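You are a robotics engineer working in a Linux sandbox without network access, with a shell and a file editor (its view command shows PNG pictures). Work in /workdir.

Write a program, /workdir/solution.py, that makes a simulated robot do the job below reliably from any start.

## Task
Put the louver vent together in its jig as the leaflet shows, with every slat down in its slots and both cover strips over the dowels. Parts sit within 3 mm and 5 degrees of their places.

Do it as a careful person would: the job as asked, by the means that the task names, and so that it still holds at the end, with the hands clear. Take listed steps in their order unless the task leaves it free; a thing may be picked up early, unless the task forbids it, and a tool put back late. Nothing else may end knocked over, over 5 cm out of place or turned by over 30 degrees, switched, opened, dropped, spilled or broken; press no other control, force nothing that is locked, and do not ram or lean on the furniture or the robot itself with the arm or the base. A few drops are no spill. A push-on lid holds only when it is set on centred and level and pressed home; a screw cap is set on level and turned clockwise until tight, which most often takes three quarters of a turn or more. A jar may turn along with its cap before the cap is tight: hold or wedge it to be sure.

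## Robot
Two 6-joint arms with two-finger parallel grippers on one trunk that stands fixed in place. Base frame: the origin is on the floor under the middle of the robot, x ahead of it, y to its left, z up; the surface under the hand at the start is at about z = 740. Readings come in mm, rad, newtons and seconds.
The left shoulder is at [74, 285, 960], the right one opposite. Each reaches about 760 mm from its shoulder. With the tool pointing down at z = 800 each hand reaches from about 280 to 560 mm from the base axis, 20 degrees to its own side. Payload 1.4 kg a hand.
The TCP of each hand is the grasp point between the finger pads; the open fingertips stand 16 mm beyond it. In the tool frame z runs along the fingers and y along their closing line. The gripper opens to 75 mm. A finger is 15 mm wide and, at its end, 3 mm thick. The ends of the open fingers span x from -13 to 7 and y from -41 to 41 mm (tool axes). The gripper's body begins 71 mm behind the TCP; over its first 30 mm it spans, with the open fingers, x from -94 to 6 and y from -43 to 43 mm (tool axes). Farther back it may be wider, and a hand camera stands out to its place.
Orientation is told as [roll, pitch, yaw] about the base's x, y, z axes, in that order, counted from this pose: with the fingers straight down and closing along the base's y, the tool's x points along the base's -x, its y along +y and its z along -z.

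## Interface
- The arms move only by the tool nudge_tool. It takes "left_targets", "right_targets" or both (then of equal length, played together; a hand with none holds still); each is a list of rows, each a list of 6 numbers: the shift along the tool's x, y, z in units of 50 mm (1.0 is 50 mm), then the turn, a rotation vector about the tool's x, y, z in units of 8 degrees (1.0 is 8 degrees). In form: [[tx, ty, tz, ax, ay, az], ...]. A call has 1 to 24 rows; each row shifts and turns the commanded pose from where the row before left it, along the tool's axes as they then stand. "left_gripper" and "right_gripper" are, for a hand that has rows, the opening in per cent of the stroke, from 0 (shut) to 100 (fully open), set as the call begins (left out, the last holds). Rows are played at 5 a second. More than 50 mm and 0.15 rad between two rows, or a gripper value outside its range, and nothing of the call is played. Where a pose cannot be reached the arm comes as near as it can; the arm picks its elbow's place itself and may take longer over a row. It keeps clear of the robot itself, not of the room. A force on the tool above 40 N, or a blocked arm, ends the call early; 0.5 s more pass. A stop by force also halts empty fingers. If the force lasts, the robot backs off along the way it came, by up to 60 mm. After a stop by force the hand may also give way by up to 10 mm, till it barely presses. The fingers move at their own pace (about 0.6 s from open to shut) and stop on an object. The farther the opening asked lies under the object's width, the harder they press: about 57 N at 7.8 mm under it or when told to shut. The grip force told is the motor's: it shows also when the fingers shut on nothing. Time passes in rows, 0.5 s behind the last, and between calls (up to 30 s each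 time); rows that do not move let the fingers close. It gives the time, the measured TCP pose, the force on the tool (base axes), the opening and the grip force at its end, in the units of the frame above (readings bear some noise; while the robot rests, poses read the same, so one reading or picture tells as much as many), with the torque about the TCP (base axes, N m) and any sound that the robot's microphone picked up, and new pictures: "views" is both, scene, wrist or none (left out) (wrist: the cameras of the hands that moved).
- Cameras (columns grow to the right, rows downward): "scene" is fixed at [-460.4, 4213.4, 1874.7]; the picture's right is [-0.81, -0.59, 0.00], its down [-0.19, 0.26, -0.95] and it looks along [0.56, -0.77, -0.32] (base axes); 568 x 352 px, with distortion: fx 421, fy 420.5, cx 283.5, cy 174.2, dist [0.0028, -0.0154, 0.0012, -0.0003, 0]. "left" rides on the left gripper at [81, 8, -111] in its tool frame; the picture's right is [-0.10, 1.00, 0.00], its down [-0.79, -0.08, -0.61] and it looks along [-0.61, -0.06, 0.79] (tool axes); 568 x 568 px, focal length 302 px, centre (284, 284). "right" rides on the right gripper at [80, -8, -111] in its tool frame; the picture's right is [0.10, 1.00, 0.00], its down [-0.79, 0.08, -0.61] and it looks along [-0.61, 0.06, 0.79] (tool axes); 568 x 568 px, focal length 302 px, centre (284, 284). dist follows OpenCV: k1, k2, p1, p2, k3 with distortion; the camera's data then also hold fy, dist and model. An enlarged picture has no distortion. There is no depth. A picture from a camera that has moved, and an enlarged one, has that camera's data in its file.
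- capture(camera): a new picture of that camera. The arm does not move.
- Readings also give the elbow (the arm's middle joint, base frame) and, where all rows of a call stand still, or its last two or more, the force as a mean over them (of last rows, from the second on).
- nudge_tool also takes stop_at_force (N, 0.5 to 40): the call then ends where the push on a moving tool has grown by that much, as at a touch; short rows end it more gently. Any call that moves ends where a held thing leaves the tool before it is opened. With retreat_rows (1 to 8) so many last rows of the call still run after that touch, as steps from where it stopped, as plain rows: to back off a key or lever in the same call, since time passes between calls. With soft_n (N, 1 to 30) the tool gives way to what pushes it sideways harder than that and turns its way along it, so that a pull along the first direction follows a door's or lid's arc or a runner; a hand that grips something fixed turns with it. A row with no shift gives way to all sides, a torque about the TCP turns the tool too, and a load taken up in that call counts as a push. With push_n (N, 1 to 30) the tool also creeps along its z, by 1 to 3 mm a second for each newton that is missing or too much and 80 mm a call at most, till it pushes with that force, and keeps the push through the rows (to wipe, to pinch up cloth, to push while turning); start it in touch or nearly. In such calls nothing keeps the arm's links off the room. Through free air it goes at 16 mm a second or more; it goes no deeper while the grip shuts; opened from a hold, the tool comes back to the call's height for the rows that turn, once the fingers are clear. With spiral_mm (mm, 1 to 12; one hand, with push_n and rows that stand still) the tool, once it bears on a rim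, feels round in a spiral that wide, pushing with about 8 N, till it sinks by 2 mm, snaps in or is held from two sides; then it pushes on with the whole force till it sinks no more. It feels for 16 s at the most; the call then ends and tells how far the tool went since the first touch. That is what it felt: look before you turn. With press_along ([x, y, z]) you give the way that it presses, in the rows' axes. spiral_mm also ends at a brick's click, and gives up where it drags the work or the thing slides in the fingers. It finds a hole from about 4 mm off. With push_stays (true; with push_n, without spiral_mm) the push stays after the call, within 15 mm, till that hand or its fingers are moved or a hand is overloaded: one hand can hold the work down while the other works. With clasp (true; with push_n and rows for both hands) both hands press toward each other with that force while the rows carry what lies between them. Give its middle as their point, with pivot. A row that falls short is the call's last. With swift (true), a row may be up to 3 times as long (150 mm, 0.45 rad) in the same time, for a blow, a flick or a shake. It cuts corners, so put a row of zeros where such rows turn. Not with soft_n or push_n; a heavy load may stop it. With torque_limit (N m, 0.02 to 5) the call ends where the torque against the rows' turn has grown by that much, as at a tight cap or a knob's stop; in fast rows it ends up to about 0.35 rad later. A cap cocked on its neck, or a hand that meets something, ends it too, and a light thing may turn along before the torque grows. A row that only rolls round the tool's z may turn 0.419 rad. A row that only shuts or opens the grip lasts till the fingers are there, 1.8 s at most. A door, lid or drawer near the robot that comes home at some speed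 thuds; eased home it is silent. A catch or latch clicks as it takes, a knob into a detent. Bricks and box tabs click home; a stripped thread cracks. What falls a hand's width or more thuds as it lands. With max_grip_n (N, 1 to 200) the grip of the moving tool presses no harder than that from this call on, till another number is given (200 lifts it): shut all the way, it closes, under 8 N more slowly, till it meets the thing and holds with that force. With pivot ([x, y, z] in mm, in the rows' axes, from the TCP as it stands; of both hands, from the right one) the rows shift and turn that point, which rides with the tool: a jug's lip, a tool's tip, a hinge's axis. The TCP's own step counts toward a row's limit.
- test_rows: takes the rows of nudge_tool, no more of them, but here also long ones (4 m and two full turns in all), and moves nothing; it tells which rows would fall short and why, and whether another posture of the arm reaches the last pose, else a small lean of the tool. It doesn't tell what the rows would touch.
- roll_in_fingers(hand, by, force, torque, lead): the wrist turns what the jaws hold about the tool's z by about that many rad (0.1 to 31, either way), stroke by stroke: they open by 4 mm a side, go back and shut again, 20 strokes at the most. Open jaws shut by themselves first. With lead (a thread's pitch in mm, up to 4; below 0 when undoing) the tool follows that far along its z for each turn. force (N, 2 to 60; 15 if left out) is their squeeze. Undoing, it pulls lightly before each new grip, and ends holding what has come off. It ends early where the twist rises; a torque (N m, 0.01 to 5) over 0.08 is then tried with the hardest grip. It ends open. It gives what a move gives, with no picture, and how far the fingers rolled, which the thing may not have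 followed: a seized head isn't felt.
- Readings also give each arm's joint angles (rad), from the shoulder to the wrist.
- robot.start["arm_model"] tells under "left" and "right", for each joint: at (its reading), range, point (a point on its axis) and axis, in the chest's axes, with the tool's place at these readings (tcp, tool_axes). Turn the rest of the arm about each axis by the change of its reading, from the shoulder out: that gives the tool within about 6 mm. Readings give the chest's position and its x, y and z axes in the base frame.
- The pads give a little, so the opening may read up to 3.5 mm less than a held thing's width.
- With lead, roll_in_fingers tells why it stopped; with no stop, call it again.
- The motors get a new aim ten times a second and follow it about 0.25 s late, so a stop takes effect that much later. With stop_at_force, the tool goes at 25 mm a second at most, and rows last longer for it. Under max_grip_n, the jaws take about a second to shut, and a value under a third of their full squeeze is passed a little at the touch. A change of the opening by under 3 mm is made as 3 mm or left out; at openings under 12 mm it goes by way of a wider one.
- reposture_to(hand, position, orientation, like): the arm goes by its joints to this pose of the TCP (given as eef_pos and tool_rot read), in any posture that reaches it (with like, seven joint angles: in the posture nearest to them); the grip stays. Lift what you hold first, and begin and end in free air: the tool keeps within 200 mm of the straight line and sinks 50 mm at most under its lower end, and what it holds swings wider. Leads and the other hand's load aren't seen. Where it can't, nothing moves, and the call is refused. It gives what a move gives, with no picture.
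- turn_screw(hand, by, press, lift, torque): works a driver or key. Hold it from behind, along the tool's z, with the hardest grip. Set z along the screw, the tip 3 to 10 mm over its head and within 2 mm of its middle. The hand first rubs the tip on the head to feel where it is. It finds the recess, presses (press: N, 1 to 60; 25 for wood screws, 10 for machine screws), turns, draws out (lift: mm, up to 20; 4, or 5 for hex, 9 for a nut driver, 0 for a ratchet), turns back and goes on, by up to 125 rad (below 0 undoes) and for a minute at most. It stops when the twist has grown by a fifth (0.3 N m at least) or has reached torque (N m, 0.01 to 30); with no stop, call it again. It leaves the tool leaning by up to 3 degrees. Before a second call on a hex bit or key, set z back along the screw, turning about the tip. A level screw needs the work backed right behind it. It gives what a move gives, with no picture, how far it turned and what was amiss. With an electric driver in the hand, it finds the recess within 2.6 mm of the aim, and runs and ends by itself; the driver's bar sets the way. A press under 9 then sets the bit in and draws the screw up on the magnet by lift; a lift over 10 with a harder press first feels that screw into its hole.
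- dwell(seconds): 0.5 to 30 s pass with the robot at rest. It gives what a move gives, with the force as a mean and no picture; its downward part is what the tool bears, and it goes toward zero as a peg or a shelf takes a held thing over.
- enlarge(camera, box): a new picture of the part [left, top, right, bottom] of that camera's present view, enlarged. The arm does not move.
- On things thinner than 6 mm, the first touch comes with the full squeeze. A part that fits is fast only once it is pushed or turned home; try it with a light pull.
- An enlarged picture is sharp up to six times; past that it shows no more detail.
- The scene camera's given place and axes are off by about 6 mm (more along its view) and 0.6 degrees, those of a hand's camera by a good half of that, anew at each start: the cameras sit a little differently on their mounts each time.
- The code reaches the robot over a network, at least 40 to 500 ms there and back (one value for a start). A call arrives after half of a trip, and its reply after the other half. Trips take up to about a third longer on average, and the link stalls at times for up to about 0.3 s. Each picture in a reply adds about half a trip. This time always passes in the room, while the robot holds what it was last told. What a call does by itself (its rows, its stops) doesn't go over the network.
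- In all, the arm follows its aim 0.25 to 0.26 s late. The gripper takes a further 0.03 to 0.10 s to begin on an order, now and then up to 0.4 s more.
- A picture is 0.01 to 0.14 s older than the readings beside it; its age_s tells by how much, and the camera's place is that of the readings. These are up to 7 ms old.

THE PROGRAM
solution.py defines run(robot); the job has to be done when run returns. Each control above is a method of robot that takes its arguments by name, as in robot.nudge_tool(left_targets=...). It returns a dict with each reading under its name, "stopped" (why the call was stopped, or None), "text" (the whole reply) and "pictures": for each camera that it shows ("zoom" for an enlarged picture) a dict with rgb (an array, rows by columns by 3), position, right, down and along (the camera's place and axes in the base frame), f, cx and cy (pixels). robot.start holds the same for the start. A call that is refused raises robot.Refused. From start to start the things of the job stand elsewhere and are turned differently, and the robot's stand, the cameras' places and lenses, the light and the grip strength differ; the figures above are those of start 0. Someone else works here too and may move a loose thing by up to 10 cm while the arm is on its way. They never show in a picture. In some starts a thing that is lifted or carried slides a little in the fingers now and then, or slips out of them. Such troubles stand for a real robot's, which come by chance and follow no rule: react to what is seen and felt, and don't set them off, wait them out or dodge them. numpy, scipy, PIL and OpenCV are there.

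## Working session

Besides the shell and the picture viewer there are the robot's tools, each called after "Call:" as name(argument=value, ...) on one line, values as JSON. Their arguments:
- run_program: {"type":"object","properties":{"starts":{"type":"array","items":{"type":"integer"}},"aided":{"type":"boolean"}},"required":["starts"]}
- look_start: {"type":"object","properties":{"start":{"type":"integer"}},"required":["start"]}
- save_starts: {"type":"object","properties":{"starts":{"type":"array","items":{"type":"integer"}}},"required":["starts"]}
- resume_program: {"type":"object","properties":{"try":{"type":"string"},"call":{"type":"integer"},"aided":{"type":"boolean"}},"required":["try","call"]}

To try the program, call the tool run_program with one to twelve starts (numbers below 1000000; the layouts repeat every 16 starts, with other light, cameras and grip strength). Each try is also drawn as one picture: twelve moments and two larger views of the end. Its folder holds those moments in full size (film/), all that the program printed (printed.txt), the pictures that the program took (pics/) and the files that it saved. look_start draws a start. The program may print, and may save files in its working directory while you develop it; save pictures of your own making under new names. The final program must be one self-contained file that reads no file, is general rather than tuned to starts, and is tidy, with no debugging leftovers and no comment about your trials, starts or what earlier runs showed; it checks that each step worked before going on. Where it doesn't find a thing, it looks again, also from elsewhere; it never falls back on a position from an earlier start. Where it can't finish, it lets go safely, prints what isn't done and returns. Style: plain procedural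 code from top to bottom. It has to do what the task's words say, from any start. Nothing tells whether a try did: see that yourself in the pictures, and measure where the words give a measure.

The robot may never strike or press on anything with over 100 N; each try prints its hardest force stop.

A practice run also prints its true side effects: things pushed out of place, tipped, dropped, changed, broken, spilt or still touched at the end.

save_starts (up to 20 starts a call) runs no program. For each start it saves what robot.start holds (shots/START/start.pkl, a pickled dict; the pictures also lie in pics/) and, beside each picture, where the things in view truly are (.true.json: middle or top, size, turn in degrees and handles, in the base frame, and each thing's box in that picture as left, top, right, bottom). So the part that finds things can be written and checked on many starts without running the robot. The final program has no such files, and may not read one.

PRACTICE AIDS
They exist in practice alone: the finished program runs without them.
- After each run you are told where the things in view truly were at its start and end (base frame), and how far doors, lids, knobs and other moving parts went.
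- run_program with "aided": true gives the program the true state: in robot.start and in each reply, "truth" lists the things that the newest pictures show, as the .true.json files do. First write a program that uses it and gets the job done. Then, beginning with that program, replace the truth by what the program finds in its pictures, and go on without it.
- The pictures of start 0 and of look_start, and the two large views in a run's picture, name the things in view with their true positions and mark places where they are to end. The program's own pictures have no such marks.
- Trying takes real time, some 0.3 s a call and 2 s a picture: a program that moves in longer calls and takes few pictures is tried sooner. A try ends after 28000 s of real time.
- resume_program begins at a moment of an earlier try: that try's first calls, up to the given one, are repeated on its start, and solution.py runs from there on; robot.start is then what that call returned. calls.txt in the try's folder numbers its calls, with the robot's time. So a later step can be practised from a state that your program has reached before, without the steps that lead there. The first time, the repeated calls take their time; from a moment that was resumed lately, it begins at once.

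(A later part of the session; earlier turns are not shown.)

```bash
cd /workdir && cat src/h_job.py
```

```text
# ---------------------------------------------------------------- taking and placing
# The way into each seat, in the seat's frame: rows of x, then y and z of the end that goes in first
# and y and z of the other end. Each part feels along what it meets, so the rows overshoot a little.

STILE_WAY = (168, [(4, -4, 32, -4, 32), (4, -4, 18, -4, 28), (4, -4, 7, -4, 18), (-3.5, -4, 7, -4, 18),
                   (-3.5, -4, 6.5, -4, 6.5), (0, 3.5, 6, 3.5, 6), (0, 1.5, 0, 1.5, 0)])
WAY_IN = {
    'near stile': STILE_WAY, 'far stile': STILE_WAY,
    'rail': (82, [(3.5, 4, 45, 4, 45), (3.5, 4, 26, 4, 33), (3.5, 4, 14.5, 4, 23), (-3.5, 4, 14.5, 4, 23),
                  (-3.5, 4, 14, 4, 14), (0, -3.5, 14, -3.5, 14), (0, -1, 0, -1, 0)]),
    'dowel': (100, [(0, 0, 55, 0, 55), (0, 0, 42, 0, 42), (0, 0, 35, 0, 35)]),
    'slat': (87, [(3.5, 14, 58, 14, 58), (3.5, 5, 45, 5, 56), (3.5, -1.4, 37, 3, 48), (-3, -1.5, 36, 3, 47),
                  (-3, -1.5, 35, 3, 42.5), (-3, -1.5, 34, -1.5, 36), (0, -0.5, 26, -0.5, 26), (0, 0, 0, 0, 0)]),
    'strip': (149, [(0, 0, 36, 0, 36), (0, 0, 26, 0, 26), (0, 0, 14, 0, 14), (0, 0, 0, 0, 0)])}


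def way_in(kind, lift, mirrored):
    half, rows = WAY_IN[kind]
    x, y1, z1, y2, z2 = np.array(rows, float).T
    z1, z2, sign = np.maximum(z1 - lift, 0), np.maximum(z2 - lift, 0), -1 if mirrored else 1
    slope = sign * np.degrees(0.5 / half)
    return shift(sign * x, (y1 + y2) / 2, (z1 + z2) / 2) @ spin(0, slope * (z1 - z2), slope * (y2 - y1))


def borne_out(tally, least=0.42):
    return support(tally) > least and tally[1, 0] + 1.5 > 0.8 * least * tally[1, 1]


def merit(tally):
    """Like credit, but ends that are out of sight tell nothing against a fit."""
    return 0 if tally is None else credit(tally + [[0, 0], [1.5, 0]])


def refit(name, views, trials, about=np.eye(4), loose=None):
    """Fit a thing anew from each start and doubt, both told in the frame about. Gives the best tally borne out."""
    saved, before, best = snapshot(), marks(name, NODE[name]['T']), (0, None, None)
    for k, (start, doubt) in enumerate(trials):
        for order in (views, views[::-1])[:len(views) if k else 1]:
            NODE[name]['T'] = NODE[name]['T'] @ about @ start @ inv(about)
            loosen(loose or name, doubt, about)
            tallies = [measure_all(view, [name])[name] for view in order]
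            tally, agreed = sum(tallies), all(met + 2 > 0.36 * sought for (met, sought), _ in tallies)
            moved = np.linalg.norm(marks(name, NODE[name]['T']) - before, axis=1).mean()
            score = merit(tally) - 0.02 * min(k, 4) - 0.012 * min(moved, 8) / len(views)
            shown = (tally[0, 0] > 9 or moved < 5) and (tally[1, 0] > 6 or moved < 26)    # a long move needs more proof
            if borne_out(tally) and agreed and shown and score > best[0]:
                best = score, snapshot(), tally
            restore(saved)
        if best[0] > 0.7:
            break
    if best[1]:
        restore(best[1])
    take_reading(views[-1]['reply'])
    return best[2]


def refit_in_hand(name, views):
    """A held part can slide on the pads, across them or along itself, and swing about them."""
    T = NODE[name]['T']
    trials = [(shift(), spread((mm, 0.1, mm), (0.2 + mm / 10, degrees, 0.2)))
              for mm, degrees in ((0.7, 0.7), (4, 4), (13, 11))]
    if NODE[name]['kind'] == 'dowel':
        trials = trials[:len(views) + 1]
    else:
        along, across = (axis * (1, 0, 1) for axis in (T[:3, 0], np.cross(T[:3, 0], (0, 1, 0))))
        trials += [(frame(across * mm), spread((6, 0.3, 6), (1.5, 7, 0.2))) for mm in (16, -16)]
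        for step in (1, -1, 2, -2, 3, -3):
            trials.append((frame(along * 28 * step), trials[2][1]))
            trials.append((spin(y=22 * step), spread((8, 0.3, 8), (1.5, 10, 0.2))))
    return refit(name, views, trials, inv(T) @ PADS)


def views_on(hand, name, points=()):
    """This hand's view as it stands, enlarged too if the part is small in it; its neighbours are fitted."""
    views = [take_view(hand)]
    neighbours(name, views[0])
    for view in close_view(views[0], np.vstack([marks(name), *points])):
        neighbours(name, view)
        views = [view]
    return views


def lose(name):
    set_node(name, 'jig', inv(pose('jig')) @ pose(name), spread(1, 0.5))
    NODE[name]['known'] = False


def forget(name):
    """Take a thing as lost. A slat or dowel in its holder is at first taken to have been moved with that."""
    holder = NODE[name]['parent']
    if holder in ('comb', 'block') and JOB['missed'].count(name) < 2:
        NODE[holder]['known'] = False
        JOB['missed'].append(name)
    else:
        JOB['in_vain'].append(pose(name)[:3, 3])
        lose(name)


def let_go(hand, width):
    """Open the fingers; the part is then taken to be where they held it."""
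    name = ARM[hand]['holds']
    set_node(name, 'jig', inv(pose('jig')) @ pose(name), spread(1, 0.5))
    ARM[hand]['holds'] = None
    set_grip(hand, max(width, 13))


def still_there(hand, name):
    """Look whether a part lies where it lay. A bar's end has to be seen, if need be from elsewhere."""
    holder, views = NODE[name]['parent'], views_on(hand, name)
    if holder in HANDS:
        return refit_in_hand(name, views) is not None
    trials, loose = [(shift(), spread(0.7, 0.3)), (shift(), spread(3, 1.5))], name if holder == 'jig' else holder
    tally = refit(name, views, trials, loose=loose)
    if tally is None or tally[1, 1] < 4:
        go(hand, choose_view(hand, [marks(name)], [pose(name)[:3, 0]], [pose(hand + ' camera')[:3, 3]]))
        tally = refit(name, views_on(hand, name), trials, loose=loose)
    if tally is None:
        forget(name)
    return tally is not None


def take(leg):
    """Look at the part from just over it, grip it and lift it."""
    hand, name = leg['hand'], leg['name']
    holder, kind = NODE[name]['parent'], NODE[name]['kind']
    aloft, way = holder in HANDS, way_out(name)

    def tool(mm):
        return within_reach(hand, back_off(pose(name) @ leg['approach'], mm, way))

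    go(hand, tool(70), leg['opening'])
    if not still_there(hand, name):
        raise Setback(f'the {name} was not where it had been')
    if gap(pose(hand), tool(70))[0] > 25:
        go(hand, tool(70))
    settle(hand, tool(30), within=1.5)
    flat = holder == 'jig' and (leg['width'] > 30 or np.ptp(marks(name)[:, 2]) < 30)
    glide(hand, [pose(name) @ leg['approach'] @ shift(z=2.5 * (flat and kind in ('slat', 'dowel')))], 5, jiggle=0.5)
    set_grip(hand, 0)
    if not -4.2 < ARM[hand]['width'] - leg['width'] < (2.5 if aloft else 8):
        set_grip(hand, leg['opening'])
        glide(hand, [back_off(pose(hand), 60, way)])
        if not aloft:
            forget(name)
        raise Setback(f'the fingers missed the {name}')
    askew = min(gap(leg['approach'], S @ leg['grasp'])[1] for S in symmetries(kind)) / 10
    set_node(name, hand, inv(leg['grasp']), spread(0.3, 0.5))
    loosen(name, spread((1.5 + askew, 0, 1.5 + askew), (0.5, 1 + askew, 0.3)), leg['grasp'] @ PADS)
    ARM[hand].update(holds=name, misses=0)
    if aloft:
        ARM[holder]['holds'] = None
        set_grip(holder, ARM[holder]['width'] + 20)
        glide(holder, [back_off(pose(holder), 55, None)])
    else:
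        start = pose(hand)
        glide(hand, [back_off(start, 28, way)], 4, jiggle=0.5)
        glide(hand, [within_reach(hand, back_off(start, 70, way))])
    if kind not in ('slat', 'dowel') and refit_in_hand(name, [take_view(hand)]) is None:
        refit_in_hand(name, [view_of(OTHER[hand], [marks(name)], [pose(name)[:3, 0], UP]), take_view(hand)])


def drag(leg):
    """Draw a part that cannot be gripped where it lies to a better place, with the shut fingertips on it."""
    hand, name = leg['hand'], leg['name']
    park(OTHER[hand])
    go(hand, back_off(pose(name) @ leg['touch'], 50), 0)
    if still_there(hand, name):
        T = pose(name) @ leg['touch']
        go(hand, back_off(T, 40))
        settle(hand, back_off(T, 18), within=1.5)
        glide(hand, [T], 3, jiggle=0.5)
        glide(hand, [T, *between(T, leg['move'] @ T, 40)], 5, push=-4 * UP)
        set_node(name, 'jig', inv(pose('jig')) @ leg['goal'], spread(1, 0.5))
        lose(name)
        glide(hand, [within_reach(hand, back_off(pose(hand), 70))])


def leave(leg):
    """Bring the held part to its stopover: hold it out to the other hand, or set it on the table."""
    hand, name = leg['hand'], leg['name']
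    T = leg['stopover'] @ leg['grasp']
    if leg['aloft']:
        go(hand, T)
        settle(hand, T)
        return
    go(hand, back_off(T, 40))
    refit_in_hand(name, [view_of(OTHER[hand], [marks(name)], [pose(name)[:3, 0], UP])])
    T = leg['stopover'] @ inv(NODE[name]['T'])
    settle(hand, back_off(T, 20))
    glide(hand, [back_off(T, -8)], 3)
    let_go(hand, leg['width'] + 18)
    glide(hand, [back_off(T, 60)])


def seated():
    return [seat['name'] for seat in JOB['seats'] if seat['name']]


def surroundings(seat):
    """Points of the jig and of the seated parts close to a seat."""
    points = np.vstack([put(pose(n), MODEL[NODE[n]['kind']]['edges'][:, :3]) for n in ['jig'] + seated()])
    local = put(inv(seat_frame(seat) @ seat['fit']), points)
    close = (np.abs(local) < MODEL[seat['kind']]['half'] + 25).all(1)
    near = np.flatnonzero(close & (points[:, 2] > TABLE + BOARD + 5))
    return points[near[::len(near) // 60 + 1]]


def both_views(hand, name, seat):
    """What the two hands see of a part at its seat, the watching hand first."""
    return views_on(OTHER[hand], name, [surroundings(seat)]) + views_on(hand, name, [surroundings(seat)])


def off_seat(name, seat, part=None):
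    """How far the two ends of a part lie from their places, in the seat's axes."""
    half = MODEL[seat['kind']]['half'][0]
    ends = triple([-half, half], 0, 0)
    have = put(inv(seat_frame(seat)) @ pose(name), ends)
    want = put(seat['fit'] if part is None else part, ends)
    return min((have - want, have[::-1] - want), key=np.linalg.norm)


def height_over(leg, seat):
    """How far a part stands over the place at which it is to be let go."""
    return off_seat(leg['name'], seat, leg['part'])[:, 2].mean()


def tool_at(leg, seat, offset):
    """The tool's pose that holds the part so far off the place at which it is to be let go."""
    return seat_frame(seat) @ offset @ leg['part'] @ inv(NODE[leg['name']]['T'])


def work_in(leg, seat, way):
    """Take a loose-fitting part along its way in, pushing while it hangs back. True if it went in."""
    hand, name, out = leg['hand'], leg['name'], seat_frame(seat)[:3, 2]

    def work_to(offsets, forces):
        glide(hand, tool_at(leg, seat, offsets), 1.5, 0.5, push=-out * forces[0])
        for newtons in (*forces[1:], None):
            behind = height_over(leg, seat) - offsets[-1][2, 3]
            if behind < 1.5 or not newtons:
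                return behind
            glide(hand, [tool_at(leg, seat, shift(z=behind - 2) @ offsets[-1])], 2.5, 0.7, 1.3, -out * newtons)

    if work_to(way[2:-1], [0, 2.5, 4.5]) > 3.5:
        return False
    weight = 2 * (seat['kind'] != 'slat')
    behind = work_to(way[-1:], weight + np.array([0, 3, 6, 10]))
    glide(hand, [tool_at(leg, seat, shift(z=behind))], 3, 0.5, push=-out * weight)
    refit_in_hand(name, both_views(hand, name, seat))
    return off_seat(name, seat, leg['part'])[:, 2].max() < (8 if seat['kind'] in ('slat', 'strip') else 4)


def drive_home(leg, seat):
    """Press a held dowel into its tight hole, harder each time. False if it stands beside the hole."""
    hand, high = leg['hand'], height_over(leg, seat)
    with contextlib.suppress(Setback):
        for count, newtons in enumerate(DOWEL_PUSHES):
            glide(hand, [tool_at(leg, seat, shift(z=high - 1 - GIVE * newtons))], 8, 0.3, 0.6, -UP * newtons)
            eased = height_over(leg, seat) + GIVE * max(JOB['reply'][hand + '_wrist_force'][2], 0) + 0.5
            glide(hand, [tool_at(leg, seat, shift(z=eased))], 10, 0.3, 0.6, -UP)
            high = height_over(leg, seat)
            if count == 1 and (high > 35.5 or np.abs(off_seat(leg['name'], seat)[:, :2]).max(1).min() > 6):
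                return False
            if high < 0.8 and newtons > 15:
                break
    return True


def release(leg, seat):
    hand, out = leg['hand'], seat_frame(seat)[:3, 2]
    let_go(hand, leg['release'])
    glide(hand, [frame(out * 25) @ pose(hand), frame(out * 35 + UP * 30) @ pose(hand)], 6)


def watch(hand, name, seat):
    """Take a hand's camera to a new place from which it sees the part and its seat."""
    axes = [pose(name)[:3, 0], seat_frame(seat)[:3, 2]]
    post = choose_view(hand, [marks(name), surroundings(seat)], axes, JOB['eyes'])
    JOB['eyes'].append((post @ NODE[hand + ' camera']['T'])[:3, 3])
    go(hand, post, 0)


def put_in(leg, seat):
    """Carry the held part over its seat, work it in while the other hand watches, and let go."""
    hand, name, kind = leg['hand'], leg['name'], seat['kind']
    way = way_in(kind, leg['part'][2, 3] if kind in ('slat', 'strip') else 0, ARM[hand]['misses'] % 2)
    go(hand, tool_at(leg, seat, way[0]))
    settle(hand, tool_at(leg, seat, way[0]), within=3)
    for least in (0.6, 0.54, 0.48):
        watch(OTHER[hand], name, seat)
        if merit(refit_in_hand(name, both_views(hand, name, seat))) > least:
            break
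    else:
        raise Setback(f'the {name} was not seen in the hand')
    tools = tool_at(leg, seat, way)
    if gap(pose(hand), tools[0])[0] > 12 or solve(hand, tools[-1])[1] < -4:
        raise Setback(f'the {name} had slid in the fingers')
    settle(hand, tools[1], 5)
    if kind == 'dowel':
        glide(hand, tools[2:], 1.5, 0.5)
    if not (drive_home(leg, seat) if kind == 'dowel' else work_in(leg, seat, way)):
        glide(hand, tools[1::-1], 3, jiggle=0.6)
        raise Setback(f'the {name} did not go in')
    release(leg, seat)


def drive_again(leg, seat):
    """Grip a dowel that stands too high in its hole afresh, and press it on."""
    hand, name = leg['hand'], leg['name']
    part = seat_frame(seat) @ shift(z=height_over(leg, seat)) @ leg['part']
    T = part @ leg['grasp']
    park(OTHER[hand])
    go(hand, back_off(T, 50), leg['release'])
    settle(hand, back_off(T, 22))
    glide(hand, [T], 3, jiggle=0.5)
    set_grip(hand, 0)
    set_node(name, hand, inv(pose(hand)) @ part, spread(0.5, 0.5))
    ARM[hand]['holds'] = name
    drive_home(leg, seat)
    release(leg, seat)


def push_home(leg, seat, newtons):
    """Press a part that stands too high down into its seat with the shut fingertips."""
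    hand, F, half = leg['hand'], seat_frame(seat), MODEL[seat['kind']]['half']
    high = off_seat(leg['name'], seat)[:, 2]
    along = np.clip((high[1] - high[0]) / 10, -0.6, 0.6) * half[0]
    R = (F @ leg['part'] @ leg['grasp'])[:3, :3]
    tip = (np.interp(R[:, 0] @ F[:3, 2], (-0.1, 0.1), (FINGER_FRONT, FINGER[0, 1])), 0, 16)
    over, down = (frame(put(F, [(along, 0, half[2] + z)])[0] - R @ tip, R) for z in (high.max() + 10, -2))
    go(hand, back_off(over, 30), 0)
    settle(hand, over, 6)
    glide(hand, [down], 1.5, jiggle=0.5)
    glide(hand, [pose(hand)], 2.5, 0.5, 1, -F[:3, 2] * newtons)
    glide(hand, [over, back_off(over, 40)], 6)


def over_seat(name, seat):
    """True if a part is in line with its seat, however high it stands."""
    beside = np.abs(off_seat(name, seat)[:, :2]).max(1)
    turned = min(gap(T, pose(name))[1] for T in seat_frame(seat) @ seat['fit'] @ symmetries(seat['kind']))
    return (beside.min() if seat['kind'] == 'dowel' else beside.max()) < 4 and turned < 15


def sits(name, seat):
    return over_seat(name, seat) and off_seat(name, seat)[:, 2].max() < 2


def see_in_seat(hand, name, seat):
    """Find a part that was let go in or over its seat. If it is not seen or seems amiss, look from elsewhere."""
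    F, tilt = seat_frame(seat), np.degrees(1 / MODEL[seat['kind']]['half'][0])
    trials = [(shift(z=z), spread((mm, mm, high), (1.4 if seat['kind'] == 'slat' else 2 * mm, tilt * high, tilt * mm)))
              for z, high, mm in ((-0.5, 0.7, 0.7), (4, 2.2, 0.8), (12, 4.5, 1.5), (26, 8, 3))]
    for mover in (None, OTHER[hand], hand):
        if mover:
            watch(mover, name, seat)
        views = views_on(OTHER[hand], name, [surroundings(seat)]) + views_on(hand, name)
        set_node(name, 'jig', inv(pose('jig')) @ F @ seat['fit'], spread(0.5, 0.2))
        if refit(name, views, trials, inv(seat['fit'])) is None:
            lose(name)
        elif mover or sits(name, seat):
            return
    search(name)


def check_seat(leg, seat):
    """Look whether a part that was let go sits in its seat, and press it home if it stands proud."""
    name, dowel = leg['name'], seat['kind'] == 'dowel'
    for newtons in (3, 7, 12, None):
        see_in_seat(leg['hand'], name, seat)
        if sits(name, seat):
            seat['name'] = name
            return
        if not over_seat(name, seat):
            raise Setback(f'the {name} lies beside its seat')
        if newtons and dowel:
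            drive_again(leg, seat)
        elif newtons:
            push_home(leg, seat, newtons)
    seat['leg'] = None
    raise (DeadEnd if dowel else Setback)(f'the {name} does not go down into its seat')


# ---------------------------------------------------------------- the job

def next_leg(spare, seat):
    """The best leg for a part that is in a hand, else for those astray, else for the outer ones in their holder."""
    held, astray = ([n for n in spare if NODE[n]['parent'] in places] for places in (HANDS, ['jig']))
    for anyhow in (False, False, True):
        legs = [plan_leg(name, seat, anyhow) for name in held or astray or sorted({spare[0], spare[-1]})]
        if any(legs):
            break
    leg = min(filter(None, legs), key=lambda leg: leg['cost'], default=None)
    if astray and not held:
        name = leg['name'] if leg else astray[0]
        tries = sum(np.linalg.norm(pose(name)[:3, 3] - place) < 40 for place in JOB['in_vain'])
        if not leg or (leg['cost'] > BLOCKED and not anyhow) or tries % 3 == 2:
            leg = plan_drag(name) or leg
            JOB['in_vain'].append(pose(name)[:3, 3])
        if not leg:
            lose(name)
    if not leg:
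        raise Setback('no way to take it was found')
    return leg


def notice_drops():
    """If a part has slipped out of the fingers, take it as lost and lift the hand clear of where it may lie."""
    take_reading(JOB['robot'].dwell(seconds=0.5))
    for hand in HANDS:
        name = ARM[hand]['holds']
        if name and ARM[hand]['width'] < 1.2:
            ARM[hand]['holds'] = None
            lose(name)
            low = clearance(present_balls(hand), [])
            glide(hand, [within_reach(hand, back_off(pose(hand), max(headroom() + 20 - low, 0)))])


def put_away(hand):
    """Lower what a hand holds onto a free place of the bench, level if it can, and let go."""
    name, rng, count = ARM[hand]['holds'], JOB['rng'], 30000
    outline, tilted = corners(MODEL[NODE[name]['kind']]['half']), rng.random(count) < 0.3
    parts = np.where(tilted[:, None, None], frame(R=pose(name)[:3, :3]), spin(x=90 * rng.integers(4, size=count)))
    parts = spin(z=rng.uniform(-180, 180, count)) @ parts
    parts = shift(*rng.uniform(*JOB['bench'], (count, 3)).T[:2], TABLE - put(parts, outline)[..., 2].min(1)) @ parts
    T = parts @ inv(NODE[name]['T'])
    costs = 3 * (reach_cost(hand, T, back_off(T, 60)) + tilted) + cdist(T[:, :3, 3], [pose(hand)[:3, 3]])[:, 0] / 300
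    best = np.flatnonzero((costs < np.inf) & (over_bench(put(parts, outline)).min(1) > 0) & (T[:, 2, 2] < -0.2))
    best = best[np.argsort(costs[best])[:1200]]
    arms = balls(hand, solve(hand, back_off(T[best], 15))[0], STROKE, load_of(hand))
    room = np.minimum(clearance(arms, obstacles()), 12)
    if not (room > 5).any():
        raise Setback(f'there is no place to put the {name} down')
    T = T[best[np.argmax(np.where(room > 5, room - costs[best], -np.inf))]]
    go(hand, back_off(T, 50))
    settle(hand, back_off(T, 30), within=3)
    glide(hand, [back_off(T, -4)], 4)
    let_go(hand, ARM[hand]['width'] + 18)
    glide(hand, [back_off(T, 60)])


def check_frame():
    """See again to the stiles and rails that nothing holds down yet; a mishap may have knocked them."""
    filled, JOB['shaken'] = [seat for seat in JOB['seats'] if seat['name']], False
    held = [other['title'] for seat in filled for other, _ in seat['anchors']]
    loose = [seat for seat in filled if seat['title'].endswith(('stile', 'rail')) and seat['title'] not in held]
    for seat in loose:
        seat['name'] = None
        fill(seat)


def advance(seat):
    """Take the next step toward filling a seat; once a part sits there, the seat gets its name."""
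    notice_drops()
    for hand in HANDS:
        if ARM[hand]['holds'] and ARM[hand]['misses'] > 3:
            put_away(hand)
    spare = [name for name, node in NODE.items() if node['kind'] == seat['kind'] and name not in seated()]
    lost, leg = [name for name in spare if not known(name)], seat['leg']
    empty = not any(ARM[hand]['holds'] for hand in HANDS)
    if leg and NODE[leg['name']]['parent'] == 'jig' and over_seat(leg['name'], seat):
        check_seat(leg, seat)
    elif lost and empty:
        search(lost[0] if NODE[lost[0]]['parent'] == 'jig' else NODE[lost[0]]['parent'])
    elif JOB['shaken'] and empty:
        check_frame()
    else:
        leg = next_leg(spare, seat)
        if 'touch' in leg:
            drag(leg)
        elif 'approach' in leg:
            take(leg)
        elif 'stopover' in leg:
            leave(leg)
        else:
            seat['leg'] = leg
            put_in(leg, seat)
            check_seat(leg, seat)


def fill(seat):
    """Get a part into this seat, planning afresh after each setback."""
    notes, JOB['shyness'] = dict(eyes=[], setbacks=[], missed=[], in_vain=[]), 0
    for _ in range(90):
        JOB.update(notes)
        try:
            advance(seat)
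        except Setback as setback:
            notes['setbacks'].append(setback)
            for hand in HANDS:
                ARM[hand]['misses'] += 1
                JOB['shaken'] |= bool(ARM[hand]['holds'])
        if seat['name']:
            return
        if len(notes['setbacks']) > 24:
            raise DeadEnd(notes['setbacks'][-1])
    raise DeadEnd('it took too many steps')


def withdraw(hand):
    """Put down what a hand still holds and take it clear of the work."""
    for _ in range(3):
        with contextlib.suppress(Setback):
            notice_drops()
            if ARM[hand]['holds']:
                put_away(hand)
            park(hand)
            return
    print(f'The {hand} hand could not be drawn back.')


def run(robot):
    build_models()
    start_filter(robot.start)
    JOB.update(robot=robot, seats=list_seats(), shaken=False)
    try:
        for hand in HANDS:
            measure_fingers(make_view(hand, robot.start['pictures'][hand]))
        survey()
        for seat in JOB['seats']:
            fill(seat)
    except (DeadEnd, robot.Refused) as why:
        print(f'Stopped: {why}. Not done:', ', '.join(seat['title'] for seat in JOB['seats'] if not seat['name']) + '.')
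    for hand in sorted(HANDS, key=lambda hand: not ARM[hand]['holds']):
        withdraw(hand)
```

```bash
cd /workdir && cat src/e_motion.py
```

```text
# ---------------------------------------------------------------- keeping clear
# An arm is a set of balls, rows of centre and radius, and what it holds is a set of points.

JOINT_MM = np.array([450, 400, 300, 200, 170, 130])    # about how far each joint moves the hand per rad
LINK = 48.0                                            # radius of the arm's links


def finger_balls(width):
    rows = []
    for z in (14.5, 10, 5, -1, -8, -16, -25, -35, -46):
        back, thick = (np.interp(-z, -FINGER[:, 0], FINGER[:, k]) for k in (1, 2))
        r = max(thick, 3) / 2
        for x in np.linspace(back + r, FINGER_FRONT - r, 4):
            rows += [(x, side * (width / 2 + r), z, r) for side in (-1, 1)]
    return np.array(rows)


def balls(hand, a, width, load=None):
    """The arm's balls in the room at the joint readings a; load is a kind and its pose in the hand."""
    T, points, axes = true_pose(hand, a)
    own = [finger_balls(width), PALM_BALLS]
    if load:
        edges = MODEL[load[0]]['edges']
        own.append(np.pad(put(load[1], edges[::len(edges) // 90 + 1, :3]), ((0, 0), (0, 1))))
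    own = np.vstack(own)
    shoulder, elbow, bend, wrist = (points[..., k, :] for k in (1, 2, 3, 4))
    links = [p + t * (q - p) for p, q in ((shoulder, elbow), (elbow, bend)) for t in np.linspace(0, 1, 5)]
    links += [wrist + t * axes[..., 4, :] for t in (-45, 0, 45)]
    centres = np.concatenate([np.stack(links, -2), put(T, own[:, :3])], -2)
    radii = np.broadcast_to(np.r_[np.full(len(links), LINK), own[:, 3]], centres.shape[:-1])
    return np.concatenate([centres, radii[..., None]], -1)


def load_of(hand):
    name = ARM[hand]['holds']
    return (NODE[name]['kind'], NODE[name]['T']) if name else None


def present_balls(hand, loaded=True):
    return balls(hand, ARM[hand]['angles'], ARM[hand]['width'], load_of(hand) if loaded else None)


def obstacles(but=()):
    names = [n for n in things() if n not in but and NODE[n]['parent'] not in HANDS]
    return [(pose(n), NODE[n]['kind']) for n in names] + [(np.eye(4), 'mast')]


def clearance(arm, bodies, others=None):
    """The least distance of each set of balls from the table, the bodies and the other arm's balls."""
    flat = arm.reshape(-1, 4)
    least = flat[:, 2] - TABLE
    for T, kind in bodies:
        model = MODEL[kind]
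        local = (flat[:, :3] - T[:3, 3]) @ T[:3, :3]
        x, y, z = (np.abs(local) - model['half']).T
        near = np.flatnonzero(np.maximum(np.maximum(x, y), z) - flat[:, 3] < 45)
        planes = model['solids'].transpose(1, 0, 2)
        outside = (planes[..., :3] @ local[near].T + planes[..., 3:]).max(0).min(0)
        least[near] = np.minimum(least[near], outside)
    if others is not None:
        middle, extent = others[:, :3].mean(0), np.ptp(others[:, :3], axis=0)
        near = np.flatnonzero((np.abs(flat[:, :3] - middle) < extent + 160).all(1))
        wary = np.where((flat[near, 3:] == LINK) | (others[:, 3] == LINK), 20 + JOB['shyness'], 3)
        least[near] = np.minimum(least[near], (cdist(flat[near, :3], others[:, :3]) - others[:, 3] - wary).min(1))
    return (least - flat[:, 3]).reshape(arm.shape[:-1]).min(-1)


def point_clearance(points, bodies):
    return clearance(np.concatenate([points, 0 * points[..., :1]], -1), bodies)


def headroom():
    """How high an arm keeps over the table on its way; higher while a thing may lie anywhere."""
    return 50 if all(known(name) for name in NODE) else 85


def over_bench(points):
    """How far points lie inside the rectangle of the bench on which the things were found."""
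    low, high = JOB['bench']
    return np.minimum(points - low, high - points)[..., :2].min(-1)


def postures_between(hand, start, goal, wide, count=300):
    """Random postures near the way between two; in half of them the tool keeps the tilt of the nearer end."""
    rng = JOB['rng']
    along = np.clip(rng.uniform(-0.25, 1.25, (count, 1)), 0, 1)
    T, end = (true_pose(hand, start + t * (goal - start))[0] for t in (along, np.round(along)))
    M = T @ inv(end)
    yaw = np.degrees(np.arctan2(M[:, 1, 0] - M[:, 0, 1], M[:, 0, 0] + M[:, 1, 1]))
    T[::2, :3, :3] = (spin(z=yaw) @ end)[::2, :3, :3]
    T[:, :3, 3] += rng.normal((0, 0, 50), 45, (count, 3)) * (wide, wide, min(wide + 0.3, 1.3))
    a, room = solve(hand, T @ spin(*rng.normal(0, (6, 6, 12), (count, 3)).T * wide))
    return a[room > 0]


def find_path(hand, goal, width, margin):
    """Joint readings to pass through on a free way to the goal, or None."""
    start = ARM[hand]['angles']
    bodies, others, load = obstacles(), present_balls(OTHER[hand]), load_of(hand)

    def distances(a):
        arms = balls(hand, a, width, load)
        apart = [clearance(arms, bodies, others), clearance(arms, []) - headroom(), own_room(hand, a) + margin - 5,
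                 clearance(arms - (0, 0, 0.6 * margin, 0), bodies)]    # an arm on its way hangs low
        if load:
            apart += [over_bench((true_pose(hand, a)[0] @ load[1])[:, :3, 3]),
                      clearance(arms[:, arms[0, :, 3] == 0], [(np.eye(4), 'beam')])]
        return np.array(apart).T

    def spare(a):
        """Near the two ends of the way the arm may be as close to things, and as low, as it is there."""
        from_ends = np.linalg.norm((a[:, None] - (start, goal)) * JOINT_MM, axis=2)
        return (distances(a) - np.minimum((at_ends - 3 + from_ends[..., None] * margin / 100).min(1), margin)).min(1)

    def free(a, b):
        return spare(np.linspace(a, b, int(np.linalg.norm((a - b) * JOINT_MM) / 18) + 3)).min() > 0

    nodes = np.array([start, goal])
    at_ends = distances(nodes)
    if free(start, goal):
        return nodes
    for wide in (0.4, 1, 1.6, 2.5):
        nodes = np.vstack([nodes, postures_between(hand, start, goal, wide)])
        room = spare(nodes)
        nodes, room = nodes[room > 0], np.minimum(room[room > 0], 25)
        apart = cdist(nodes * JOINT_MM, nodes * JOINT_MM) + 1
        height = np.maximum(true_pose(hand, nodes)[0][:, 2, 3] - TABLE - 100, 0)
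        costs = apart * (1 + apart / (4 * (room + room[:, None]) + 120) + (height + height[:, None]) / 300)
        checked = np.zeros(costs.shape, bool)
        for _ in range(60):
            before, way = dijkstra(costs, indices=1, return_predecessors=True)[1], [0]
            while way[-1] > 1 or len(way) == 1:
                way.append(before[way[-1]])
            if way[-1] < 0:
                break
            for i, j in zip(way, way[1:]):
                if not checked[i, j] and not free(nodes[i], nodes[j]):
                    costs[i, j] = costs[j, i] = 0
                checked[i, j] = True
            if costs[way[:-1], way[1:]].all():
                for k in way[1:-1]:
                    if free(nodes[way[way.index(k) - 1]], nodes[way[way.index(k) + 1]]):
                        way.remove(k)
                return nodes[way]
    return None


# ---------------------------------------------------------------- moving
# The joints are soft and stick. A wobble that dies away leaves them in the middle of their
# friction, and what then remains between command and reading is kept as the arm's bias.

class Setback(Exception):
    """A step did not work out; the part is looked at and planned for afresh."""


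class DeadEnd(Exception):
    """The job cannot go on."""


PADS = shift(-3, 0, 8)
WOBBLE = np.radians([0.6, 1, -1.3, 1, 0.9, 0.9])    # at each joint, a good deal more than its friction holds


def command_for(hand, a):
    T, bias = forward(hand, a)[0], ARM[hand]['bias']
    return frame(T[..., :3, 3] + bias[:3], turn(bias[3:]) @ T[..., :3, :3])


def within_range(hand, a, spare):
    """Joint readings kept off their ends. An arm stretched too far is drawn straight in toward its shoulder."""
    bend = np.maximum(0.1 + 2 * spare - a[..., 2:3], 0)
    return np.clip(a + bend * (0, -0.49, 1, -0.51, 0, 0), ARM[hand]['low'] + spare, ARM[hand]['high'] - spare)


def within_reach(hand, T):
    return true_pose(hand, within_range(hand, solve(hand, T)[0], 0.08))[0]


def play(hand, commands, width=None, **options):
    """Send poses to an arm, each drawn back to within its reach. False if it did not get through."""
    arm = ARM[hand]
    commands = forward(hand, within_range(hand, angles(hand, np.array(commands))[0], 0.02))[0]
    if width is not None:
        options[hand + '_gripper'] = float(np.clip(100 * width / STROKE, 0, 100))
    while len(commands):
        rows = []
        while len(commands) and len(rows) < 24:
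            row = untwist(inv(arm['command']) @ commands[0]) / spread(50, 8)
            size = max(np.linalg.norm(row[:3]), np.linalg.norm(row[3:]), 0.98) / 0.98
            rows.append((row / size).tolist())
            arm['command'] = arm['command'] @ twist(row / size * spread(50, 8))
            arm['trail'].append(arm['command'])
            commands = commands[int(size == 1):]
        reply = JOB['robot'].nudge_tool(**{hand + '_targets': rows}, **options)
        take_reading(reply)
        if reply['stopped'] or 'out of reach' in reply['text']:
            reached = np.argmin([np.dot(gap(T, arm['read']), (1, 3)) for T in arm['trail'][-len(rows):]])
            del arm['trail'][reached - len(rows):]
            arm.update(command=arm['read'], jammed=any(part in reply['text'] for part in ("robot's body", 'other arm')))
            JOB['shyness'] += 3 * arm['jammed']
            return False
    return True


def back_out(hand):
    """Take an arm that has come too near the robot itself a little way back along the way it came."""
    arm, way = ARM[hand], [ARM[hand]['command']]
    while arm['trail'] and np.dot(gap(way[-1], arm['read']), (1, 3)) < 50:
        way.append(arm['trail'].pop())
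    arm['jammed'] = False
    play(hand, way[1:] + way[-1:] * 2)
    arm['command'] = command_for(hand, arm['angles'])


def between(A, B, mm):
    """Poses along the straight way from A to B, at most mm apart at a hand's length from the tool."""
    far, degrees = gap(A, B)
    count = int(max(far, 3 * degrees) / mm) + 1
    return A @ twist(untwist(inv(A) @ B) * np.arange(1, count + 1)[:, None] / count)


def aims(hand, T, push):
    """Joint aims so far beyond the true pose T that the pads press there with this force, and the
    strain of it: from 1 on the robot would call the arm blocked or keep it from its own body."""
    a = solve(hand, T)[0]
    there, points, axes = forward(hand, a)
    beyond = (np.cross((T @ PADS)[..., None, :3, 3] - points, push) * axes).sum(-1) / 1000 / STIFFNESS
    far = np.linalg.norm((forward(hand, a + beyond)[0] - there)[..., :3, 3], axis=-1)
    near = np.minimum(own_room(hand, a), 0) - own_room(hand, a + beyond)
    return a + beyond, np.max([far / 215, np.abs(beyond).max(-1) / 0.36, 1 + near / 30], 0)


def glide(hand, poses, mm=10, jiggle=0, shake=0, push=(0, 0, 0)):
    """Take the tool straight through true poses by mm a row, jiggling on the way and wobbling at the end.

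    With push, the pads press with that force on the way, or with as much of it as the arm can give."""
    commands = [ARM[hand]['command']]
    for T in poses:
        options = (aims(hand, T, np.multiply(push, share)) for share in np.linspace(1, 0, 21))
        a = next(a for a, strain in options if strain <= 1)
        commands.extend(between(commands[-1], command_for(hand, a), mm))
    fading = np.linspace(max(shake, jiggle), 0, 2 + int(11 * max(shake, jiggle)))
    sizes = np.r_[np.full(len(commands) - 1, jiggle), fading]
    a = angles(hand, np.array(commands[1:] + commands[-1:] * len(fading)))[0]
    if not play(hand, forward(hand, a + np.outer(sizes * (-1) ** np.arange(len(a)), WOBBLE))[0]):
        raise Setback('the arm was stopped')


def settle(hand, T, mm=10, within=1.0):
    """Bring the tool to rest at a true pose in free air."""
    arm, before = ARM[hand], ARM[hand]['bias']
    for count in range(4):
        glide(hand, [T], mm, shake=1)
        turned = Rotation.from_matrix(arm['command'][:3, :3] @ arm['read'][:3, :3].T).as_rotvec()
        bias = np.r_[(arm['command'] - arm['read'])[:3, 3], turned]
        arm['bias'] = arm['bias'] + (bias - arm['bias']) * (0.6 if count else 1)
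        far, degrees = gap(pose(hand), T)
        if far < within * (1 + count / 4) and degrees < 0.4 * within:
            return
    if far > 4 + 2 * within:
        arm['bias'] = before
        raise Setback('the hand did not get to its place')


def set_grip(hand, width):
    play(hand, [ARM[hand]['command']] * 5, width)


def park(hand):
    """Fold an arm and swing it out to its side, as far as there is room."""
    swing = np.array([60, 45, 30, 10, 80]) * np.sign(ARM[hand]['base'][1])
    T = frame(ARM[hand]['base'] + 965 * UP) @ spin(z=swing) @ shift(x=235) @ spin(y=185)
    T = T[np.argmax(clearance(balls(hand, solve(hand, T)[0], STROKE, load_of(hand)), obstacles()) > 30)]
    if gap(pose(hand), T)[0] > 30:
        go(hand, T, first=False)


def go(hand, T, width=None, first=True):
    """Take the tool through free air to a true pose. An empty arm that is in the way makes room."""
    arm, other = ARM[hand], OTHER[hand]
    if arm['jammed']:
        back_out(hand)
    goal = solve(hand, within_reach(hand, T))[0]
    widest = max(arm['width'], width or 0)
    crowded = clearance(balls(hand, goal, widest, load_of(hand)), [], present_balls(other)) < 30
    can_park = first and not ARM[other]['holds']
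    way = None if crowded and can_park else find_path(hand, goal, widest, 26)
    if way is None and can_park:
        park(other)
        return go(hand, T, width, False)
    for margin in (16, 9):
        way = find_path(hand, goal, widest, margin) if way is None else way
    if way is None:
        raise Setback('there is no free way')
    along = np.r_[0, np.cumsum(np.linalg.norm(np.diff(way, axis=0) * JOINT_MM, axis=1) + 1e-6)]
    count = int(along[-1] / (20 if arm['holds'] else 28)) + 4
    pace = np.minimum(np.minimum(np.arange(count), np.arange(count)[::-1]) + 1, 4)
    stations = np.cumsum(pace) / pace.sum() * along[-1]
    a = np.array([np.interp(stations, along, column) for column in way.T]).T
    if not play(hand, command_for(hand, np.vstack([a, a[-1:], a[-1:]])), width):
        raise Setback('the arm was stopped')
```

```bash
cd /workdir && cat src/a_head.py
```

```text
"""Put the louver vent together in its jig.

The hand cameras measure everything. Edge models of the parts are fitted to each picture, and one
Kalman filter holds the poses of the parts together with the errors of both arms. Grasps, views and
paths are chosen from the arm model. Lengths are in mm, poses are 4 x 4 matrices in the base frame.
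"""
import contextlib
import itertools

import cv2
import numpy as np
from scipy.ndimage import gaussian_filter1d
from scipy.sparse.csgraph import dijkstra
from scipy.spatial import ConvexHull
from scipy.spatial.distance import cdist
from scipy.spatial.transform import Rotation

HANDS = ('left', 'right')
OTHER = {'left': 'right', 'right': 'left'}
TABLE = 740.0
STROKE = 75.0
UP = np.array([0.0, 0.0, 1.0])

JOB = {}      # the robot, the filter's covariance and the random generator
ARM = {}      # per hand: its build, its errors, its last reading and its command
NODE = {}     # per frame in the filter: its parent, its pose there and its place in the covariance
MODEL = {}    # per kind of thing: edges, solids and size


# ---------------------------------------------------------------- poses

def unit(v):
    v = np.asarray(v, float)
    return v / np.maximum(np.linalg.norm(v, axis=-1, keepdims=True), 1e-12)


def turn(v):
    v = np.asarray(v, float)
    return Rotation.from_rotvec(v.reshape(-1, 3)).as_matrix().reshape(v.shape + (3,))


def frame(p=(0, 0, 0), R=np.eye(3)):
    p, R = np.asarray(p, float), np.asarray(R, float)
    T = np.zeros(np.broadcast_shapes(p.shape[:-1], R.shape[:-2]) + (4, 4))
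    T[..., :3, :3], T[..., :3, 3], T[..., 3, 3] = R, p, 1
    return T


def triple(x, y, z):
    return np.stack(np.broadcast_arrays(x, y, z), -1).astype(float)


def shift(x=0, y=0, z=0):
    return frame(triple(x, y, z))


def spin(x=0, y=0, z=0):
    """A pure turn by a rotation vector in degrees."""
    return frame(R=turn(np.radians(triple(x, y, z))))


def inv(T):
    R = np.swapaxes(T[..., :3, :3], -1, -2)
    return frame(-(R @ T[..., :3, 3:])[..., 0], R)


def put(T, points):
    return np.asarray(points, float) @ np.swapaxes(T[..., :3, :3], -1, -2) + T[..., None, :3, 3]


def twist(d):
    return frame(d[..., :3], turn(d[..., 3:]))


def untwist(T):
    return np.r_[T[:3, 3], Rotation.from_matrix(T[:3, :3]).as_rotvec()]


def adjoint(T):
    R = T[:3, :3]
    return np.block([[R, np.cross(T[:3, 3], R.T).T], [np.zeros((3, 3)), R]])


def gap(A, B):
    """Distance in mm and angle in degrees between two poses."""
    d = untwist(inv(A) @ B)
    return np.linalg.norm(d[:3]), np.degrees(np.linalg.norm(d[3:]))


def spread(mm, degrees):
    return np.r_[np.broadcast_to(mm, 3), np.radians(np.broadcast_to(degrees, 3))]


def grid(*axes):
    return [g.ravel() for g in np.meshgrid(*axes, indexing='ij')]


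# ---------------------------------------------------------------- arm model

# Balls round the hand, as rows of centre and radius in the tool frame: palm, wrist, camera and fingers.
PALM_BALLS = np.array([(x, y, -78, 34) for x in (-68, -44, -20) for y in (-30, 30)]
                      + [(-44, 0, -120, 52), (25, 0, -122, 24), (58, 0, -122, 24), (86, 0, -120, 28)], float)
OWN_BALLS = np.vstack([PALM_BALLS[[0, 1, 4, 5, 6]], (86, 0, -124, 38), (-10, 0, -10, 38)])
TRUNK_EDGE = (137, 866)                           # x and z of the trunk's upper front edge
STIFFNESS = np.array([80, 80, 80, 10, 10, 10])    # N m per rad


def learn_arm(start, hand):
    """Read the link lengths and joint ranges from the robot's own description."""
    told = start['arm_model'][hand]
    used = [0, 1, 3, 4, 5, 6]
    points = np.array(told['point'])[used] + start['chest position']
    axes = unit(np.array(told['axis'])[used])
    T = frame(np.add(told['tcp'], start['chest position']),
              Rotation.from_matrix(np.array(told['tool_axes']).T).as_matrix())
    wrist = points[5] + axes[5] * ((points[4] - points[5]) @ axes[5])
    arm = ARM[hand] = dict(
        base=points[0] * [1, 1, 0],
        shoulder=(np.linalg.norm(points[1, :2] - points[0, :2]), points[1, 2]),
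        links=np.linalg.norm(np.diff(np.vstack([points[1:4], wrist]), axis=0), axis=1),
        wrist=put(inv(T), [wrist])[0], errors=np.zeros(12), holds=None, misses=0, trail=[], jammed=False)
    at = angles(hand, T)[0]
    sign = np.sign((forward(hand, at)[2] * axes).sum(1))
    ends = at[:, None] + sign[:, None] * (np.array(told['range'])[used] - np.array(told['at'])[used, None])
    arm['low'], arm['high'] = ends.min(1), ends.max(1)


def angles(hand, T):
    """Joint angles for tool poses, and by how many mm the arm could still stretch."""
    arm = ARM[hand]
    upper, fore, last = arm['links']
    x, y, z = T[..., :3, 0], T[..., :3, 1], T[..., :3, 2]
    wrist = T[..., :3, 3] + T[..., :3, :3] @ arm['wrist'] - arm['base']
    out = unit(wrist * [1, 1, 0])
    side = np.cross(UP, out)
    lean = np.arcsin(np.clip((z * side).sum(-1), -1, 1))
    dip = np.pi / 2 - np.arctan2((z * out).sum(-1), -z[..., 2])
    r = (wrist * out).sum(-1) - arm['shoulder'][0] - last * np.cos(dip)
    h = wrist[..., 2] - arm['shoulder'][1] + last * np.sin(dip)
    span = np.hypot(r, h)
    bend = np.arccos(np.clip((span ** 2 - upper ** 2 - fore ** 2) / (2 * upper * fore), -1, 1))
    lift = -np.arctan2(h, r) - np.arctan2(fore * np.sin(bend), upper + fore * np.cos(bend))
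    roll = np.arctan2((x * side).sum(-1), (y * side).sum(-1))
    a = np.stack([np.arctan2(out[..., 1], out[..., 0]), lift, bend, dip - lift - bend, lean, roll], -1)
    return a, upper + fore - span


def forward(hand, a):
    """Tool pose, a point on each joint's axis and those axes, for joint angles."""
    arm = ARM[hand]
    out = triple(np.cos(a[..., 0]), np.sin(a[..., 0]), 0)
    side = np.cross(UP, out)
    points = [arm['base'] + 0 * out, arm['base'] + out * arm['shoulder'][0] + UP * arm['shoulder'][1]]
    for k, length in enumerate(arm['links']):
        dip = a[..., 1:k + 2].sum(-1, keepdims=True)
        link = out * np.cos(dip) - UP * np.sin(dip)
        points.append(points[-1] + length * link)
    lean, roll = a[..., 4:5], a[..., 5:6]
    z = link * np.cos(lean) + side * np.sin(lean)
    across = side * np.cos(lean) - link * np.sin(lean)
    y = across * np.cos(roll) - np.cross(across, z) * np.sin(roll)
    R = np.stack([np.cross(y, z), y, z], -1)
    axes = np.stack([UP + 0 * out, side, side, side, np.cross(link, side), z], -2)
    return frame(points[-1] - R @ arm['wrist'], R), np.stack(points + points[-1:], -2), axes


def weight_torques(hand, a):
    """Rough torque of the arm's own weight on each joint, in N m."""
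    T, points, axes = forward(hand, a)
    centres = [(points[..., k, :] + points[..., k + 1, :]) / 2 for k in (1, 2, 3, 4)]
    centres.append(put(T, [(-25, 0, -85)])[..., 0, :])
    torques = np.zeros(a.shape)
    for k, (centre, kg) in enumerate(zip(centres, (1.3, 1.0, 0.45, 0.4, 0.75))):
        moment = np.cross(centre[..., None, :] - points, -UP * kg * 0.00981)
        torques[..., :k + 2] += (moment * axes).sum(-1)[..., :k + 2]
    return torques


def joint_errors(hand, a):
    errors = ARM[hand]['errors']
    return errors[:6] + errors[6:] * weight_torques(hand, a)


def true_pose(hand, a):
    """Where the tool truly is when the joints read a; also the joints' points and axes."""
    base = NODE[hand + ' base']['T']
    T, points, axes = forward(hand, a + joint_errors(hand, a))
    return base @ T @ NODE[hand + ' play']['T'], put(base, points), axes @ base[:3, :3].T


def own_room(hand, a):
    """How far a hand stays from where the robot would stop it for its trunk or the arm's own shoulder."""
    T, points, _ = forward(hand, a)
    centres, radii = put(T, OWN_BALLS[:, :3]), OWN_BALLS[:, 3]
    trunk, wrist = (np.linalg.norm(np.maximum(p[..., ::2] - TRUNK_EDGE, 0), axis=-1)
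                    for p in (centres, points[..., 3:5, :]))
    out = centres - points[..., 1:2, :]
    upper = unit(points[..., 2:3, :] - points[..., 1:2, :])
    arm = np.linalg.norm(out - upper * np.maximum((out * upper).sum(-1, keepdims=True), 0), axis=-1) - 42
    foot = np.linalg.norm(np.maximum(np.abs(centres - ARM[hand]['base']) - UP * 960, 0), axis=-1) - 56
    return np.minimum((np.min([trunk, arm, foot], 0) - radii).min(-1), wrist.min(-1) - 80) - JOB['shyness']


def solve(hand, T):
    """The joint readings that truly put the tool at T, and the room left to the arm's limits."""
    arm = ARM[hand]
    a, stretch = angles(hand, inv(NODE[hand + ' base']['T']) @ T @ inv(NODE[hand + ' play']['T']))
    a = a - joint_errors(hand, a)
    upper, fore = arm['links'][:2]
    span = np.sqrt(upper ** 2 + fore ** 2 + 2 * upper * fore * np.cos(np.maximum(a[..., 2], 0)))
    limits = 100 * np.minimum(a - arm['low'], arm['high'] - a)[..., [0, 1, 3, 4, 5]].min(-1) - 6
    folded = 100 * (arm['high'][2] - a[..., 2]) - 10
    return a, np.min([stretch - 5, upper + fore - span - 5, limits, folded, own_room(hand, a) - 2], 0)
```

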